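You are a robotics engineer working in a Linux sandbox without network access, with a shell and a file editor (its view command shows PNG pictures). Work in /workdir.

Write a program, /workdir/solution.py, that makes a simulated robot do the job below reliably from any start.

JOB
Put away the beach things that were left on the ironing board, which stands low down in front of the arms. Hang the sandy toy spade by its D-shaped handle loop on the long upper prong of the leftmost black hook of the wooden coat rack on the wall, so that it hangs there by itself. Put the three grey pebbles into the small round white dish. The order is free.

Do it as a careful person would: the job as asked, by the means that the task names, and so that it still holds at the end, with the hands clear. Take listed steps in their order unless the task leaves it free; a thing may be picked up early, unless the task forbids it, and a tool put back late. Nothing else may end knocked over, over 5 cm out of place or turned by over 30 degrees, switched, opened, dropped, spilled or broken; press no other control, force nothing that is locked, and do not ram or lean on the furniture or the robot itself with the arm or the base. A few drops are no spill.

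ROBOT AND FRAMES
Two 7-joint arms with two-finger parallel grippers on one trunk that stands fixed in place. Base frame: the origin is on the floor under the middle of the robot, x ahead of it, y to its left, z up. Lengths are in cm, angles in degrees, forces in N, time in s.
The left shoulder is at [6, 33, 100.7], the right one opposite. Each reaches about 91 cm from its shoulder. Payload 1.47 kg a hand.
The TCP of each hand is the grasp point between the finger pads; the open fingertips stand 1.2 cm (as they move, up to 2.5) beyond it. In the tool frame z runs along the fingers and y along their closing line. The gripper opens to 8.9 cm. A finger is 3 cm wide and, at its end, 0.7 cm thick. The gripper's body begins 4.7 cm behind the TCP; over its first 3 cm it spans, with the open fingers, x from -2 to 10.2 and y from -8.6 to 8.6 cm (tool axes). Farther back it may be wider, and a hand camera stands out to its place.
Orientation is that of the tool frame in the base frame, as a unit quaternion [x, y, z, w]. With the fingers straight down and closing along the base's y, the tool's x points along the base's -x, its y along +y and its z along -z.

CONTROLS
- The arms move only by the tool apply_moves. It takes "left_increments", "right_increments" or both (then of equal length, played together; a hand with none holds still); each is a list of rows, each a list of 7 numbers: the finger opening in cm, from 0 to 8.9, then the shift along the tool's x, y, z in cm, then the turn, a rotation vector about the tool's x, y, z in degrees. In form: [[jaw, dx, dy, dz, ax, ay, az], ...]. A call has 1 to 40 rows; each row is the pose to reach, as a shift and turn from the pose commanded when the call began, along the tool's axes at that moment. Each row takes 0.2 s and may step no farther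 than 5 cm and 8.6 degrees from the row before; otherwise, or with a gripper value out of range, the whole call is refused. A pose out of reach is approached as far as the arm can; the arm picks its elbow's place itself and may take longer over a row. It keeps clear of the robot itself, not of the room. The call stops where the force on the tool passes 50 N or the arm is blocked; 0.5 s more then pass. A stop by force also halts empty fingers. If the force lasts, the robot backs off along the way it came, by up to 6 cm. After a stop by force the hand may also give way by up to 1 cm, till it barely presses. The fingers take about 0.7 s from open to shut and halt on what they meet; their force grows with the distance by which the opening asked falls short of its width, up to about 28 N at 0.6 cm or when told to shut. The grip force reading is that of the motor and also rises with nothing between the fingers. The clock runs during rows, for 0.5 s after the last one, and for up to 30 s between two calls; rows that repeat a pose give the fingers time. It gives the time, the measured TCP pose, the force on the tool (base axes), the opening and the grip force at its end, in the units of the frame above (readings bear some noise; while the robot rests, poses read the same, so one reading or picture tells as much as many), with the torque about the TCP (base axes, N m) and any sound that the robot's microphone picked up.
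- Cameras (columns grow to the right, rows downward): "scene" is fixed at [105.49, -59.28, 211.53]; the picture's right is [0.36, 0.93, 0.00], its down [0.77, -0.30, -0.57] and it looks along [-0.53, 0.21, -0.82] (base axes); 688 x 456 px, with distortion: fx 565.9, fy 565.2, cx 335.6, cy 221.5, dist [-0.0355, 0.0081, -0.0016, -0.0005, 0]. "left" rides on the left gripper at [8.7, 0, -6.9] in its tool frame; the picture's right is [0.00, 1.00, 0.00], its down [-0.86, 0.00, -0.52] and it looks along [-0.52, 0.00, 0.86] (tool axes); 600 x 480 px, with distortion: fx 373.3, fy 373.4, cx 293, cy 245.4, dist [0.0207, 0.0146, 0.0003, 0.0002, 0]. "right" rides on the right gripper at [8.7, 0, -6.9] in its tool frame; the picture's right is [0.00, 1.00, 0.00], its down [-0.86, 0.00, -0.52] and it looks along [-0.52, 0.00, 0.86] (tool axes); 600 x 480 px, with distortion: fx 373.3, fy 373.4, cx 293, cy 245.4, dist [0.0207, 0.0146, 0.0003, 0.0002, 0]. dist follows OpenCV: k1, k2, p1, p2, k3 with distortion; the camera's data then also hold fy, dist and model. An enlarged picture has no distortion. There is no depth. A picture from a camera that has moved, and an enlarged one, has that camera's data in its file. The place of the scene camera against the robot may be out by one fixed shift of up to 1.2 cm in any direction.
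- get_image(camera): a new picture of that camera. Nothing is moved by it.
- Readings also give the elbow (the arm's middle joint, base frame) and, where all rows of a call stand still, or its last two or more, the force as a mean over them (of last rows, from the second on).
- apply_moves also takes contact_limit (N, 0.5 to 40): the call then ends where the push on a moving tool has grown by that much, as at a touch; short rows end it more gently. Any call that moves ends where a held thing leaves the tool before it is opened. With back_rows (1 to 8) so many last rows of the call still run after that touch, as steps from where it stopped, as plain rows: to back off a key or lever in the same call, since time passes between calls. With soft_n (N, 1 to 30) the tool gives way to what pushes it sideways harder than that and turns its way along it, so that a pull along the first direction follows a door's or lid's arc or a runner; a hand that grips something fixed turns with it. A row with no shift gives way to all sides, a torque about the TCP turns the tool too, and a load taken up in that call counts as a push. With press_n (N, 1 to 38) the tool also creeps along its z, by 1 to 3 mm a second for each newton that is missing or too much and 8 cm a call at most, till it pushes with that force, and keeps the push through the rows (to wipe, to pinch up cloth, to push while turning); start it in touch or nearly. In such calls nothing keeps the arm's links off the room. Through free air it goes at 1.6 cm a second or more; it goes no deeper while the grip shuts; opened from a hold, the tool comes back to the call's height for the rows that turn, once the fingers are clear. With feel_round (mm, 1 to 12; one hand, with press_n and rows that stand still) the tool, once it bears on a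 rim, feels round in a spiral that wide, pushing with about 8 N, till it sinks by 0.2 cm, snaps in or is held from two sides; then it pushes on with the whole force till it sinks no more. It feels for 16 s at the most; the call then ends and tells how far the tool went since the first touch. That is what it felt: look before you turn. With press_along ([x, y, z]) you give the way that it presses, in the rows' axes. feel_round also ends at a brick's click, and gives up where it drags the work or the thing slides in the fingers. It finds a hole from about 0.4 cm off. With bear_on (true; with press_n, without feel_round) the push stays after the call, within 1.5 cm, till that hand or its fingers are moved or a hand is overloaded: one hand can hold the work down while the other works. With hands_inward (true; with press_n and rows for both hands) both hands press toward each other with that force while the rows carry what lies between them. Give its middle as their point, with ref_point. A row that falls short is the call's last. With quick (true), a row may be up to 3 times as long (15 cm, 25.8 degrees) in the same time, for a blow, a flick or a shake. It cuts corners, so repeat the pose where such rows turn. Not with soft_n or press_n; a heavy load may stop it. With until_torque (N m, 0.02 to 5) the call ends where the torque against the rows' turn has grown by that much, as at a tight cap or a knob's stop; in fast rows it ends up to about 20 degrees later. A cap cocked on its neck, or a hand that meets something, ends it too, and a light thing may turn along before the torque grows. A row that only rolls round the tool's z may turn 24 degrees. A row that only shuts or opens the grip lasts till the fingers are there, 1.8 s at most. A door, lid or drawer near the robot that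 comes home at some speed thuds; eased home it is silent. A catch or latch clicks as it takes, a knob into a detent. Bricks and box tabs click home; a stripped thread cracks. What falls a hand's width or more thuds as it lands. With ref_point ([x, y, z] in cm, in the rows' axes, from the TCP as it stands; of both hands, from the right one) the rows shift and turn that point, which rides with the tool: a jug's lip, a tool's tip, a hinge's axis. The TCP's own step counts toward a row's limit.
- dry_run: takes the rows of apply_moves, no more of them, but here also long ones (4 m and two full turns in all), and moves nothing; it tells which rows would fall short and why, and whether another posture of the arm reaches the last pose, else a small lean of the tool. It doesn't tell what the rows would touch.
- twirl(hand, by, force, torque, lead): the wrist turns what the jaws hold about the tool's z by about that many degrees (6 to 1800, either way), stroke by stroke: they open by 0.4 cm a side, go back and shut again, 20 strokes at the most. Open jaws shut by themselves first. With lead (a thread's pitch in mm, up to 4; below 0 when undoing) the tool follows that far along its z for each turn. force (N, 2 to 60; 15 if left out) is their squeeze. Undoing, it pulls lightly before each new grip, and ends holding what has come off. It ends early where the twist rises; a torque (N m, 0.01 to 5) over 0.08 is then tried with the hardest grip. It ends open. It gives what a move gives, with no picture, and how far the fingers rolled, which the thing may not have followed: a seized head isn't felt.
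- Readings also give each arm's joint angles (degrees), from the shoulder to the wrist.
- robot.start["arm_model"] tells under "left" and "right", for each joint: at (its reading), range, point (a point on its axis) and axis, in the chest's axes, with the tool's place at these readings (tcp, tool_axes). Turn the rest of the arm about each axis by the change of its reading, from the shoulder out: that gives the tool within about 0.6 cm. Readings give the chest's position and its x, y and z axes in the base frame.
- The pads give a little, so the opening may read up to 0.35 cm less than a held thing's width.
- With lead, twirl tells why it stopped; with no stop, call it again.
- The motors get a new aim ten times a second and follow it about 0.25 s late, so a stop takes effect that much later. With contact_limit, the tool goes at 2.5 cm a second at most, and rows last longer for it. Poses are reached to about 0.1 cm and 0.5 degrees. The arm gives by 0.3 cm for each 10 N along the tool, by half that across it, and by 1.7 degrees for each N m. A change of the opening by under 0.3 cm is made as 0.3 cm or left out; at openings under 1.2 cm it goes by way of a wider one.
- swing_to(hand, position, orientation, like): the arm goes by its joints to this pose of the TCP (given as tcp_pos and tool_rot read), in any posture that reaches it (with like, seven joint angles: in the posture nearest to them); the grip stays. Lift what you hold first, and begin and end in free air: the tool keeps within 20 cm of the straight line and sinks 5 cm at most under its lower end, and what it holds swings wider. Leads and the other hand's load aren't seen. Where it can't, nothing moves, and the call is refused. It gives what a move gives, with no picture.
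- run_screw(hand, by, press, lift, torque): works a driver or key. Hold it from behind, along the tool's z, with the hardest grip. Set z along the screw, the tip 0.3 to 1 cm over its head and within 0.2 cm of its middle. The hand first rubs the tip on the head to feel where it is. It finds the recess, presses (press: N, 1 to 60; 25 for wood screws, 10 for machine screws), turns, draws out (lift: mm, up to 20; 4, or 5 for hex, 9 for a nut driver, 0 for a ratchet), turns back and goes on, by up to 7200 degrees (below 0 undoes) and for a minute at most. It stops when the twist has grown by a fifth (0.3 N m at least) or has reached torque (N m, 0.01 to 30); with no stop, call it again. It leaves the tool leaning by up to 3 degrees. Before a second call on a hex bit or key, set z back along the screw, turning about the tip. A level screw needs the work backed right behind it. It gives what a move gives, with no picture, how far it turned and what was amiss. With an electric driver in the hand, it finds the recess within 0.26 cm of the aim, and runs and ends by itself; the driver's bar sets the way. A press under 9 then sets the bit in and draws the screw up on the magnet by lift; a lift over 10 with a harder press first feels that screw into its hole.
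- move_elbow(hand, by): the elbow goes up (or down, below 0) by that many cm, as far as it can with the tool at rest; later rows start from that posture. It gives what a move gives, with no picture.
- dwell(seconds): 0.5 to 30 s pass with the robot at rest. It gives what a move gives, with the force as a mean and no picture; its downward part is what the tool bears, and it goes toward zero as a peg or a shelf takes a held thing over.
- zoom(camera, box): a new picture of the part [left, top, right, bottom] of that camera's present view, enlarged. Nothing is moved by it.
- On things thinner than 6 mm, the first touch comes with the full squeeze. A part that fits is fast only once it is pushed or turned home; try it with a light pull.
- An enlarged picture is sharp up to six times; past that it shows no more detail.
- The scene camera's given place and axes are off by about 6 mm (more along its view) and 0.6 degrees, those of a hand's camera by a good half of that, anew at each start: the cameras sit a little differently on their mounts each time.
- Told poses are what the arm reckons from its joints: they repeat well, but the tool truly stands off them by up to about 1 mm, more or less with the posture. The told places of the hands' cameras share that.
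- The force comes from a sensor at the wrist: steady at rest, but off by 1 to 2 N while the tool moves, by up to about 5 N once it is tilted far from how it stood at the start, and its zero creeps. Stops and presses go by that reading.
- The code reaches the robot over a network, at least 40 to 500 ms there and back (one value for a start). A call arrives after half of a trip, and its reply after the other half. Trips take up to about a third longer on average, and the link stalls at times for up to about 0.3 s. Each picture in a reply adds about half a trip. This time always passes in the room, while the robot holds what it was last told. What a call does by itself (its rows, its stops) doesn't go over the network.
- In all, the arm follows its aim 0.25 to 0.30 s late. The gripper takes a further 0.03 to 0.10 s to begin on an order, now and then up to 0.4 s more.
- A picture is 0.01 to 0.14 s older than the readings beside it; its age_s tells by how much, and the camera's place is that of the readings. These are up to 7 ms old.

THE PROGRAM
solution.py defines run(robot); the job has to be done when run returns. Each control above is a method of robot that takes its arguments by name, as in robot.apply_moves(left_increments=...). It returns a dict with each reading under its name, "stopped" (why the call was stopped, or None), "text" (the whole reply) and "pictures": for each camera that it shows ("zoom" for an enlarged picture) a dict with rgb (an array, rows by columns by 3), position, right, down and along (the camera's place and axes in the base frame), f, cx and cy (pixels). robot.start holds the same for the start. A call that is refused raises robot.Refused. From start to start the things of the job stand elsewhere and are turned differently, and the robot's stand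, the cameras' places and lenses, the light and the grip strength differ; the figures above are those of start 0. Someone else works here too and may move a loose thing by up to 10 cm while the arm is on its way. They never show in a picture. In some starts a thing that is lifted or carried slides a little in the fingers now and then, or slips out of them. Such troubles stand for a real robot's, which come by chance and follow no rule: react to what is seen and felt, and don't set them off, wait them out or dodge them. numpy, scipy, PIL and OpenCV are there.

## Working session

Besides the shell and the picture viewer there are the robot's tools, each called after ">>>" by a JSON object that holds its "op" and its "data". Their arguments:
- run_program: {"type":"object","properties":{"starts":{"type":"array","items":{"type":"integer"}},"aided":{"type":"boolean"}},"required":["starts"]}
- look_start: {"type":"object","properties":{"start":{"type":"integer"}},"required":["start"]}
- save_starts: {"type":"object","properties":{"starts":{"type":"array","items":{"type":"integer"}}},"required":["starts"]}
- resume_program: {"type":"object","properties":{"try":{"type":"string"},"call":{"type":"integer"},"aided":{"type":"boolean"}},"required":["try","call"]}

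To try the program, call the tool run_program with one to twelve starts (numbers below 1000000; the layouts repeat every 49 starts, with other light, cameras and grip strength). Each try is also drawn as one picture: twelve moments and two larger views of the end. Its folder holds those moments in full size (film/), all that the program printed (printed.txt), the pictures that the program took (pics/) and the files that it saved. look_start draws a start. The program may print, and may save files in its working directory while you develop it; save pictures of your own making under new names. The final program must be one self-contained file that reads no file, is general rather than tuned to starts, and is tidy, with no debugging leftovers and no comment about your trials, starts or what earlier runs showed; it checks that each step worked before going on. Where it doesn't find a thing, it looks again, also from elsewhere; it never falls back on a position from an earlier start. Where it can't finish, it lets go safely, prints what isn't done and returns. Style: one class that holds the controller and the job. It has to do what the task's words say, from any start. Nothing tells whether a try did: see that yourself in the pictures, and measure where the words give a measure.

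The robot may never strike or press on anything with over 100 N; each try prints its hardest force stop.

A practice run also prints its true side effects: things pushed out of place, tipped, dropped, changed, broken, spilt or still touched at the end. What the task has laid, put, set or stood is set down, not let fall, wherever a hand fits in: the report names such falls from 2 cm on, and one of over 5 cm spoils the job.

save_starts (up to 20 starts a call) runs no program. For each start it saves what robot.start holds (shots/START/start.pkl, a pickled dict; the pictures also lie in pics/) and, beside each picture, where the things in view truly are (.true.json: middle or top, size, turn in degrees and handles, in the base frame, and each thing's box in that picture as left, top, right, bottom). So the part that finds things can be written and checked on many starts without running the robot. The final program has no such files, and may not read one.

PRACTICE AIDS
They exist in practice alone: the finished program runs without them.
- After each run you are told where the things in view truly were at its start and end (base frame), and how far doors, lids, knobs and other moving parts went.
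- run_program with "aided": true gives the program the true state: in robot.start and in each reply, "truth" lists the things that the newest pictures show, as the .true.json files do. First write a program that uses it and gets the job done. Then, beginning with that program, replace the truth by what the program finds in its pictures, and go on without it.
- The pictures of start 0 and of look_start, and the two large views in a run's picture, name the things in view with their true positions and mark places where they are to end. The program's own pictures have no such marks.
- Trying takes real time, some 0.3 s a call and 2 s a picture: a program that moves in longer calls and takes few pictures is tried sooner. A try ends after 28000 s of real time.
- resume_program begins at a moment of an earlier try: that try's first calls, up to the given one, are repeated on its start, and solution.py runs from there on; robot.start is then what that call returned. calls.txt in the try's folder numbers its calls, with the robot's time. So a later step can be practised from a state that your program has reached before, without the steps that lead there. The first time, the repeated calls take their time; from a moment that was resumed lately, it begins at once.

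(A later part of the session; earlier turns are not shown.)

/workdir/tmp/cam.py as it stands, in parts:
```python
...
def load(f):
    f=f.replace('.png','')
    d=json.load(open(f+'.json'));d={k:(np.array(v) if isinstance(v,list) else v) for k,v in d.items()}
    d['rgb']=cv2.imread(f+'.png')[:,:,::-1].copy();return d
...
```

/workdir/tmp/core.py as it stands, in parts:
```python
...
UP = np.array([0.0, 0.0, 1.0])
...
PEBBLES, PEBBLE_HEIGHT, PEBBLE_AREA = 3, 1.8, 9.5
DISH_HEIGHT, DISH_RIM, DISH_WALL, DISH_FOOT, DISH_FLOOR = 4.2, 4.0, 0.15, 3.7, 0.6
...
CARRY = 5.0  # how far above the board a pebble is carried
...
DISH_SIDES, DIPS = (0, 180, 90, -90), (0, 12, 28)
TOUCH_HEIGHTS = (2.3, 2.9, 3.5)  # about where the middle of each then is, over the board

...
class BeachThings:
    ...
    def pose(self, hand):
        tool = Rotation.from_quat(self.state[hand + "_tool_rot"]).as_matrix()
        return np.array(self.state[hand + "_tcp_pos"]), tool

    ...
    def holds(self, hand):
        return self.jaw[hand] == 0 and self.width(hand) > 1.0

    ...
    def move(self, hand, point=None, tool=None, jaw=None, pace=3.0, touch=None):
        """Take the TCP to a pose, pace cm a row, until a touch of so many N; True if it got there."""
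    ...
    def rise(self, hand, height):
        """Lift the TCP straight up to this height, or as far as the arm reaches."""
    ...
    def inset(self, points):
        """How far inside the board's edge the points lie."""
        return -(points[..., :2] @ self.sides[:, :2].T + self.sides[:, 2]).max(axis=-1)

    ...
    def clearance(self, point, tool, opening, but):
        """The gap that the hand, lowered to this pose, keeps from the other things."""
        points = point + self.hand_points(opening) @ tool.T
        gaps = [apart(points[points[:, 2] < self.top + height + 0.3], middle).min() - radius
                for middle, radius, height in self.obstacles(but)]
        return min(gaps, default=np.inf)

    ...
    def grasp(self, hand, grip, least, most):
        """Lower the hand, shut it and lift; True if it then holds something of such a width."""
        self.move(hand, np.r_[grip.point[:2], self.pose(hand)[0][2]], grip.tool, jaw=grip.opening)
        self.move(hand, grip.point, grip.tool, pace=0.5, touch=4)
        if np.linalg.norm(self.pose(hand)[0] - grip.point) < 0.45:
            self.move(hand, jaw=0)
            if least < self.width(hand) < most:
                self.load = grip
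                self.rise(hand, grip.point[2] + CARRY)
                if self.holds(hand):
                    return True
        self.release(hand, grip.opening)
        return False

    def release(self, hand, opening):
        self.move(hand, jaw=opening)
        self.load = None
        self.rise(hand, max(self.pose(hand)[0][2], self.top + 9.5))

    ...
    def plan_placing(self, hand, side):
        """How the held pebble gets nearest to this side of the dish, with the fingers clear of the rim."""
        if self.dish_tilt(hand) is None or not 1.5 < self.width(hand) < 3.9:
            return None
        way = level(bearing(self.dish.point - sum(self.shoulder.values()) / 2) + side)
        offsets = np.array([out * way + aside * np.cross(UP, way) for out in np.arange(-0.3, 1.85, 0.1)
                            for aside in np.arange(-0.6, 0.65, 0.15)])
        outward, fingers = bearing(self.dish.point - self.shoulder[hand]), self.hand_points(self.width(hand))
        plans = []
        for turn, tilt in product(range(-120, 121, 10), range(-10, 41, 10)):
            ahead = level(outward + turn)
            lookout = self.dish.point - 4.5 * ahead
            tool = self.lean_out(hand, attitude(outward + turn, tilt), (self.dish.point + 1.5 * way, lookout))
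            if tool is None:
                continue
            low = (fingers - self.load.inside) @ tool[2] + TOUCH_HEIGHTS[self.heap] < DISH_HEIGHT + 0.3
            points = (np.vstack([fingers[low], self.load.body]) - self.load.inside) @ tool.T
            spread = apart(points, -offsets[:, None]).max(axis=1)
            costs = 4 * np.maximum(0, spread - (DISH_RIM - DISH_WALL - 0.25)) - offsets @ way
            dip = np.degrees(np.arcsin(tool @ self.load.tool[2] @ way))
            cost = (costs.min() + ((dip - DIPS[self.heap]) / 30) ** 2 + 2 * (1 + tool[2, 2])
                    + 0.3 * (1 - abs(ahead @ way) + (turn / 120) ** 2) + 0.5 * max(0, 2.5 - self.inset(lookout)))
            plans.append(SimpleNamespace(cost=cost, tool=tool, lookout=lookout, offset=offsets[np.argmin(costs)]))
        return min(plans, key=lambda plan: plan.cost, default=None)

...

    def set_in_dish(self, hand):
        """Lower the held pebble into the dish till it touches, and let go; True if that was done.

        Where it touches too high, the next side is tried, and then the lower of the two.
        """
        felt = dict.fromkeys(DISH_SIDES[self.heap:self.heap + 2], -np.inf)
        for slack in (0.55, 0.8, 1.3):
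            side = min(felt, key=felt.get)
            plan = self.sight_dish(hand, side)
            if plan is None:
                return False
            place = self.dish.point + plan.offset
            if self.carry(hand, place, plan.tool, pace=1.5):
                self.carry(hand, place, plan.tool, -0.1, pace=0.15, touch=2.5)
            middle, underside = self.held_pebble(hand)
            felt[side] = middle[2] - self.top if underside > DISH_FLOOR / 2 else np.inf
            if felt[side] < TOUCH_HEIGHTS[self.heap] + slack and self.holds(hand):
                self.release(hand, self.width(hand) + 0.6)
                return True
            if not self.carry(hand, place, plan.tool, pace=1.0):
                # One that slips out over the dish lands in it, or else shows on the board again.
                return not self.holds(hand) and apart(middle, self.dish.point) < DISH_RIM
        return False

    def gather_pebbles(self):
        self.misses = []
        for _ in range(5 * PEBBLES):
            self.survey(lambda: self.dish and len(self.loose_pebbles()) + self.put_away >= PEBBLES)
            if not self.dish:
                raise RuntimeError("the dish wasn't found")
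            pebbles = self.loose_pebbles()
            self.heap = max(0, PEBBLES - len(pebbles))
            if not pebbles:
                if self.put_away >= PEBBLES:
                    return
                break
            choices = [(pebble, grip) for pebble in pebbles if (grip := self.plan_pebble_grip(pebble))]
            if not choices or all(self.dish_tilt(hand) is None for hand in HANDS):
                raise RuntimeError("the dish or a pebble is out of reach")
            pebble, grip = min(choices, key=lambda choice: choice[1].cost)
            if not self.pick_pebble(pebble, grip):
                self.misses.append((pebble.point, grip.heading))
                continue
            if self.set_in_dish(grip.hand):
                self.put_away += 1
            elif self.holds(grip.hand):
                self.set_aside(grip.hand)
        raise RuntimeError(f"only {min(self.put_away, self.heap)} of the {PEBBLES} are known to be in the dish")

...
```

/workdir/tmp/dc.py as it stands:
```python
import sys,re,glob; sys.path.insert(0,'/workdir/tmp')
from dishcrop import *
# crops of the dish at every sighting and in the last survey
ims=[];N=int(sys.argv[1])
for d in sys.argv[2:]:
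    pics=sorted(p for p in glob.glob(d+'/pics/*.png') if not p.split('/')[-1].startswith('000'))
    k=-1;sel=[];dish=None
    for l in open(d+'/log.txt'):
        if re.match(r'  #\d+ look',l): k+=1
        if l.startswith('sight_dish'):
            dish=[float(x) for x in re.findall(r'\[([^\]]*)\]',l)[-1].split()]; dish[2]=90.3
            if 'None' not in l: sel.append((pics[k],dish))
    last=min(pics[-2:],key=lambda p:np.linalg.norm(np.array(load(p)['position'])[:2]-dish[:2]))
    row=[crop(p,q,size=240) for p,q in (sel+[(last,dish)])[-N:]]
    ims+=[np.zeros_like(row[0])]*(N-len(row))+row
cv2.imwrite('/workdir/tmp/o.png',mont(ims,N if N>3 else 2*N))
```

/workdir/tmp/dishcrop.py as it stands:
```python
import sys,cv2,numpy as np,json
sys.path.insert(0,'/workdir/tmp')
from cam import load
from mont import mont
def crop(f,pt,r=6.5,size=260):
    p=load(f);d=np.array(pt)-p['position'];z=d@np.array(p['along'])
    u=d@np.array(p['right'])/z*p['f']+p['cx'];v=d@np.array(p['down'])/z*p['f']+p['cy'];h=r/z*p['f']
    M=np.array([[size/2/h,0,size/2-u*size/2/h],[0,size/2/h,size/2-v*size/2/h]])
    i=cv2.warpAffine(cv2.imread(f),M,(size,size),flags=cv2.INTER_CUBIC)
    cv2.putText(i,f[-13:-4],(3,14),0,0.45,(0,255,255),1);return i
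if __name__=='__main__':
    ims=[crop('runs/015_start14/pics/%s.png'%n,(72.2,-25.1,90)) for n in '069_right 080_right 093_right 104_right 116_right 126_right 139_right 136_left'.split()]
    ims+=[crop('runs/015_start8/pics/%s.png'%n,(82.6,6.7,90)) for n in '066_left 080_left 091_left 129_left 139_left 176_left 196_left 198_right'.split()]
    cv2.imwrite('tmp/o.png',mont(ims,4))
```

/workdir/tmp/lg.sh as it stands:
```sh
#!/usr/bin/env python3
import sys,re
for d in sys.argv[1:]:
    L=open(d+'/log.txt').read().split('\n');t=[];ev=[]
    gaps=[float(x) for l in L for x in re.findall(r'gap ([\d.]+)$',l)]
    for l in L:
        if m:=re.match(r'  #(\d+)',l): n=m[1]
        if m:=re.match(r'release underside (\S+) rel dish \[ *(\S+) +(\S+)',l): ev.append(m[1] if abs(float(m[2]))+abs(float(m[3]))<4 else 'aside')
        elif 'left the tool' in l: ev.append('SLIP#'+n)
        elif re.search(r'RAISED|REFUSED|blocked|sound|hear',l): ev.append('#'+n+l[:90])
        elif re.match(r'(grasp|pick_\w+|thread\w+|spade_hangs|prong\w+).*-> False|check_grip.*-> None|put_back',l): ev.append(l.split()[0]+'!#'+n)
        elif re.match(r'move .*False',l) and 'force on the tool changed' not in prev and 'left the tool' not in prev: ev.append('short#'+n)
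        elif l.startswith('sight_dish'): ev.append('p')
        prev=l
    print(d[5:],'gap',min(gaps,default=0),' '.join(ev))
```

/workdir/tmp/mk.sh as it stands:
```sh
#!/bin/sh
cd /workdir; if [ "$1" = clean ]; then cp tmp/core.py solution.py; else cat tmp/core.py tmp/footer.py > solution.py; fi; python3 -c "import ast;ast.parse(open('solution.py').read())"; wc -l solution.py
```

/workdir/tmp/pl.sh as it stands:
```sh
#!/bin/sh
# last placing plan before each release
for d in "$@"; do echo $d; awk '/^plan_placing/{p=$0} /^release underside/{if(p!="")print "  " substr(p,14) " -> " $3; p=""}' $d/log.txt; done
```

```bash
cd /workdir && cp tmp/core.py tmp/core_v4.py && tmp/lg.sh runs/020_start* && tmp/pl.sh runs/020_start30 runs/020_start34 runs/020_start29 && python3 tmp/dc.py 5 runs/020_start30 runs/020_start34 runs/020_start29
```

```text
020_start25 gap 22.1 p 1.76 p 2.91 p p p 3.80
020_start26 gap 15.8 p 1.61 p 2.97 p aside pick_pebble!#111 p p 3.67
020_start28 gap 21.0 p 1.80 grasp!#78 pick_pebble!#78 p 3.18 p aside p p p 3.38
020_start29 gap 16.7 p 1.60 p aside p 3.21 p aside p p p aside p p 3.50
020_start30 gap 16.2 p 1.71 SLIP#79 p p 2.99 SLIP#110 grasp!#112 pick_pebble!#112 p p p 4.74
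020_start31 gap 16.2 p 1.78 p 2.96 p p p 4.11
020_start32 gap 17.2 SLIP#59 grasp!#61 pick_pebble!#61 p 1.77 p 3.11 p aside p p p 4.43
020_start33 gap 26.8 p 1.48 grasp!#78 pick_pebble!#78 p 2.82 p p p 4.43
020_start34 gap 16.6 p 1.95 p 2.94 p SLIP#99
020_start35 gap 16.5 p 1.42 p 3.06 grasp!#96 pick_pebble!#96 p 3.98
runs/020_start30
  heap 0 side 0 head -0 lean 27 roll 9 dip -9 out 0.90 cost -0.57 0.3cpu -> 1.71
  heap 1 side 180 head 5 lean 27 roll -9 dip 7 out 1.20 cost -0.92 0.2cpu -> 2.99
  heap 2 side -90 head 84 lean 34 roll 14 dip 9 out 1.60 cost -0.69 0.2cpu -> 4.74
runs/020_start34
  heap 0 side 0 head 26 lean 40 roll 0 dip -20 out 0.80 cost 0.14 0.2cpu -> 1.95
  heap 1 side 180 head 15 lean 32 roll -2 dip 13 out 0.90 cost -0.59 0.3cpu -> 2.94
runs/020_start29
  heap 0 side 0 head 5 lean 31 roll 7 dip -8 out 0.70 cost -0.29 0.3cpu -> 1.60
  heap 1 side 180 head 4 lean 25 roll 5 dip 6 out 1.30 cost -1.00 0.3cpu -> 3.21
  heap 2 side 90 head -61 lean 30 roll -8 dip 7 out 1.20 cost -0.36 0.3cpu -> 0.88
  heap 2 side -90 head -81 lean 30 roll -25 dip 5 out 0.90 cost 0.10 0.3cpu -> 3.50
```

View /workdir/tmp/o.png

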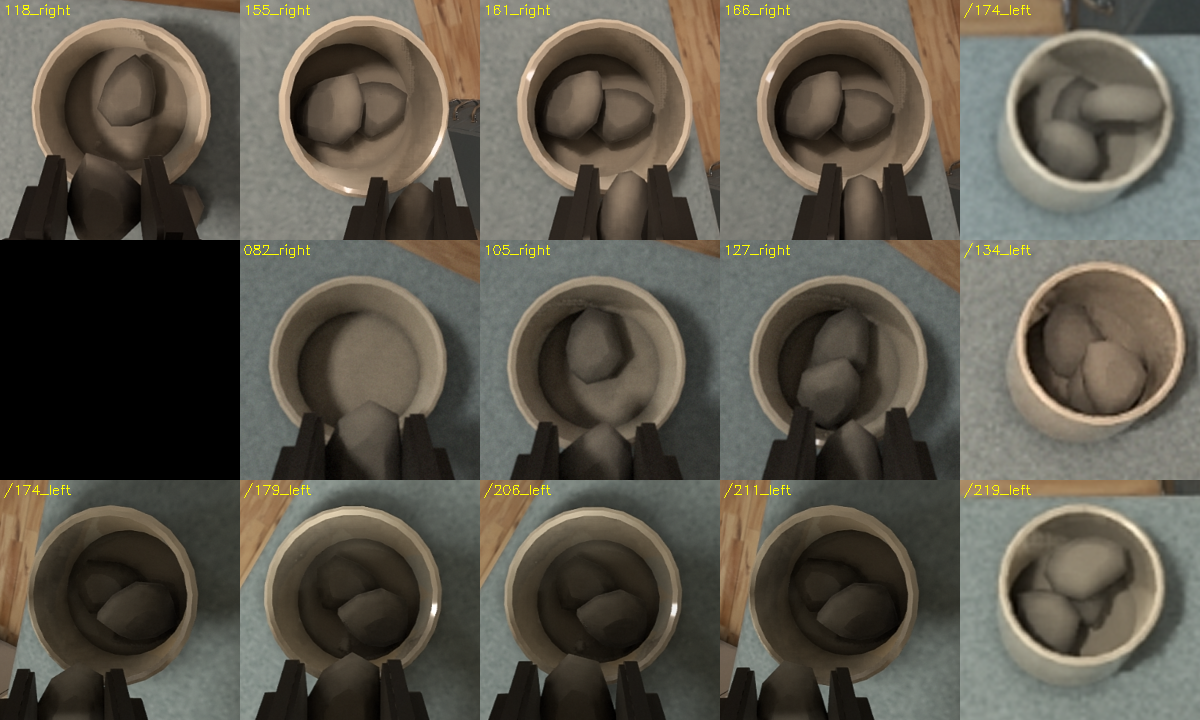

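```bash
cd /workdir && f(){ awk -v a=$2 -v b=$3 '/^  #/{n=substr($1,2)+0} n>=a&&n<=b' runs/020_start$1/log.txt | cut -c1-230 | sed 's/told mount.*//; s/q \[[^]]*\]//; s/gap .*//; s/stopped in row//' | grep -v "^move\|^pick\|^notice\|look"| cut -c1-150; echo; }; f 34 92 101; f 30 106 128; grep -h "^plan_placing heap 2\|force on the tool" runs/020_start29/log.txt | tail -14 | sed 's/q \[[^]]*\]//' | cut -c1-100
```

```text
  #93 228s apply right [80.23 -8.23 97.42]  w 5.75 F [0.0, -0.3, 0.0]   
  #94 232s apply right [80.2  -8.3  90.91]  w 5.75 F [0.6, -0.5, 0.2]   
  #95 234s apply right [80.21 -8.25 91.03]  w 2.88 F [0.9, -0.6, 1.8]   
  #96 236s apply right [80.26 -8.26 95.76]  w 2.88 F [1.0, -0.8, -0.4]   
grasp (right,<cost=18.35 hand=right heading=-21.72 tilt=33 point=[80.21 -8.27 90.92] opening=5.72 inside=[-0.92 -0.    1.87]>,1.50,5.20) -> True  
plan_placing heap 2 side 90 head 37 lean 39 roll 1 dip -2 out 1.20 cost 0.43 0.2cpu
  #97 239s apply right [76.18  0.24 96.02]  w 2.88 F [0.4, -0.8, 0.0]   
sight_dish (right,90) -> <cost=0.43 offset=[0.55 1.22 0.  ]> [80.04  3.43 87.95] 
  #99 242s apply right [80.1   4.39 95.88]  w 0.0 F [0.2, -0.9, 0.2]  4 (right hand): the held thing left the tool; the commanded   
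  #100 243s apply right [80.18  4.38 96.06]  w 0.0 F [0.2, -0.7, 0.5]   
set_in_dish (right) -> True  
  #101 246s apply right [80.23  4.32 97.93]  w 0.0 F [0.4, -0.6, 0.7]   

  #107 215s apply left [71.12 -0.49 97.51]  w 5.88 F [0.0, 0.0, -0.1]   
  #108 218s apply left [71.27 -0.43 90.97]  w 5.88 F [-0.1, 0.1, 0.0]   
  #109 220s apply left [71.29 -0.5  91.2 ]  w 3.0 F [-0.5, 0.0, 2.5]   
  #110 221s apply left [71.3  -0.44 94.65]  w 0.0 F [0.3, -0.3, 0.2]  4 (left hand): the held thing left the tool; the commanded p  
  #111 222s apply left [71.29 -0.43 94.66]  w 6.0 F [0.1, -0.2, 0.1]   
  #112 223s apply left [71.3  -0.41 97.44]  w 6.0 F [0.1, -0.2, 0.0]   
grasp (left,<cost=16.43 hand=left heading=22.98 tilt=21 point=[71.22 -0.39 90.97] opening=6.05 inside=[-0.58 -0.    1.94]>,1.50,5.20) -> False  
  #113 228s apply left [ 33.89  29.96 123.65]  w 8.88 F [-0.1, -0.2, -0.1]   
  #114 230s apply left [ 53.4   16.98 125.24]  w 8.88 F [0.2, -0.1, 0.0]   
  #116 233s apply right [ 53.37 -22.94 125.41]  w 8.88 F [-0.1, -1.3, -0.6]   
  #118 235s apply left [ 33.95  30.04 123.65]  w 8.88 F [0.0, -0.3, 0.1]   
  #119 239s apply right [72.2  -0.37 97.26]  w 5.28 F [0.2, 0.1, -0.6]   
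  #121 240s apply right [72.23 -0.4  97.35]  w 5.28 F [0.1, -0.4, -0.3]   
  #122 244s apply right [72.28 -0.33 90.98]  w 5.28 F [0.0, -0.4, 0.0]   
  #123 245s apply right [72.26 -0.3  90.97]  w 2.21 F [0.0, -0.3, 0.0]   
  #124 246s apply right [72.24 -0.29 96.  ]  w 2.21 F [0.3, -0.3, -0.9]   
grasp (right,<cost=17.14 hand=right heading=36.25 tilt=18 point=[72.22 -0.34 90.99] opening=5.30 inside=[-0.47 -0.    2.  ]>,1.50,5.20) -> True  
plan_placing heap 2 side 90 head 79 lean 33 roll 28 dip 11 out 1.00 cost -0.28 0.2cpu
  #125 249s apply right [75.11 -0.57 96.48]  w 2.11 F [0.0, -0.7, -0.9]   
sight_dish (right,90) -> <cost=-0.28 offset=[0.4  1.02 0.  ]> [77.1   3.82 88.05] 
  #127 251s apply right [76.58  5.03 96.38]  w 2.11 F [0.1, -0.7, -0.7]   
  #128 254s apply right [76.64  5.01 94.93]  w 2.11 F [0.3, -1.0, 0.5]  13 (right hand): the force on the tool changed by as much as  

  #83 179s apply right [59.28 -0.28 90.9 ]  w 3.52 F [1.4, 0.0, 0.0] stopped in row 4 (right hand): 
  #101 217s apply left [80.38  8.92 93.2 ]  w 3.28 F [0.5, -0.8, 0.8] stopped in row 23 (left hand):
  #120 258s apply right [59.12 -0.39 90.87]  w 3.43 F [1.9, -0.3, 0.4] stopped in row 4 (right hand)
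plan_placing heap 2 side 90 head -61 lean 30 roll -8 dip 7 out 1.20 cost -0.36 0.3cpu
  #138 295s apply left [80.63 10.41 94.83]  w 3.19 F [0.3, -1.2, 0.3] stopped in row 12 (left hand):
plan_placing heap 2 side -90 head -81 lean 30 roll -25 dip 5 out 0.90 cost 0.01 0.3cpu
  #143 303s apply left [81.32  7.78 94.96]  w 3.19 F [0.3, -1.6, -0.1] stopped in row 13 (left hand)
plan_placing heap 2 side 90 head -61 lean 30 roll -8 dip 7 out 1.20 cost -0.36 0.3cpu
  #148 310s apply left [80.64 10.31 94.77]  w 3.19 F [0.3, -1.0, 0.4] stopped in row 13 (left hand):
  #154 323s apply left [59.4  -0.16 90.88]  w 3.19 F [0.5, -0.7, 0.2] stopped in row 5 (left hand): 
plan_placing heap 2 side 90 head -61 lean 30 roll -8 dip 7 out 1.10 cost -0.26 0.3cpu
  #172 359s apply left [80.64 10.18 94.75]  w 3.37 F [0.6, -1.0, 0.5] stopped in row 12 (left hand):
plan_placing heap 2 side -90 head -81 lean 30 roll -25 dip 5 out 0.90 cost 0.10 0.3cpu
  #177 370s apply left [81.31  7.84 93.31]  w 3.37 F [0.2, -1.2, 0.8] stopped in row 24 (left hand):
```

```bash
cd /workdir && python3 - <<'E'
s=open('tmp/core.py').read()
def rep(a,b,n=1):
    global s
    assert s.count(a)==n,(a,s.count(a)); s=s.replace(a,b)
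rep('TOUCH_HEIGHTS = (2.3, 2.9, 3.5)','TOUCH_HEIGHTS = (2.3, 2.9, 3.7)')
rep('''TOUCH_HEIGHTS[self.heap] < DISH_HEIGHT + 0.3''','''TOUCH_HEIGHTS[self.heap] < DISH_HEIGHT + 0.4''')
rep('''    def set_in_dish(self, hand):''','''    def set_in_dish(self, hand, leeway):''')
rep('''        for slack in (0.55, 0.8, 1.3):''','''        for slack in (0.55, 0.8, 1.1):''')
rep('''TOUCH_HEIGHTS[self.heap] + slack and''','''TOUCH_HEIGHTS[self.heap] + slack + leeway and''')
rep('''        for _ in range(5 * PEBBLES):''','''        for turn in range(6 * PEBBLES):''')
rep('''            if self.set_in_dish(grip.hand):''','''            if self.set_in_dish(grip.hand, np.interp(turn, (6, 11), (0, 0.9))):''')
rep('''                self.rise(hand, grip.point[2] + CARRY)
                if self.holds(hand):
''','''                self.lift(hand)
                if self.holds(hand):
''')
rep('''    def release(self, hand, opening):''','''    def lift(self, hand):
        """Raise the load; from near the board's edge slantwise inward, if nothing stands there."""
        point, tool = self.pose(hand)
        side = max(self.sides, key=lambda side: side @ [*point[:2], 1])
        inward = -np.clip(5.5 - self.inset(point), 0, 3) * np.r_[side[:2], 0]
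        if inward.any() and self.clearance(point + inward, tool, self.load.opening, None) > 0.8:
            self.move(hand, point + inward + 0.8 * CARRY * UP, pace=1.5)
        self.rise(hand, self.load.point[2] + CARRY)

    def release(self, hand, opening):''')
open('tmp/core.py','w').write(s)
E
tmp/mk.sh; grep -h "^outline_board" runs/020_start{29,33}/log.txt
```

```text
1171 solution.py
outline_board ((<>,<>,<>,<>)) -> None (87.51,[ 51.47 -58.6 ],[88.27 52.2 ]) 
outline_board ((<>,<>,<>,<>)) -> None (87.97,[ 51.47 -58.2 ],[87.87 51.8 ]) 
outline_board ((<>,<>,<>,<>)) -> None (87.95,[ 31.69 -57.05],[68.09 36.55]) 
outline_board ((<>,<>,<>,<>)) -> None (88.08,[ 32.09 -57.05],[68.09 36.55]) 
```

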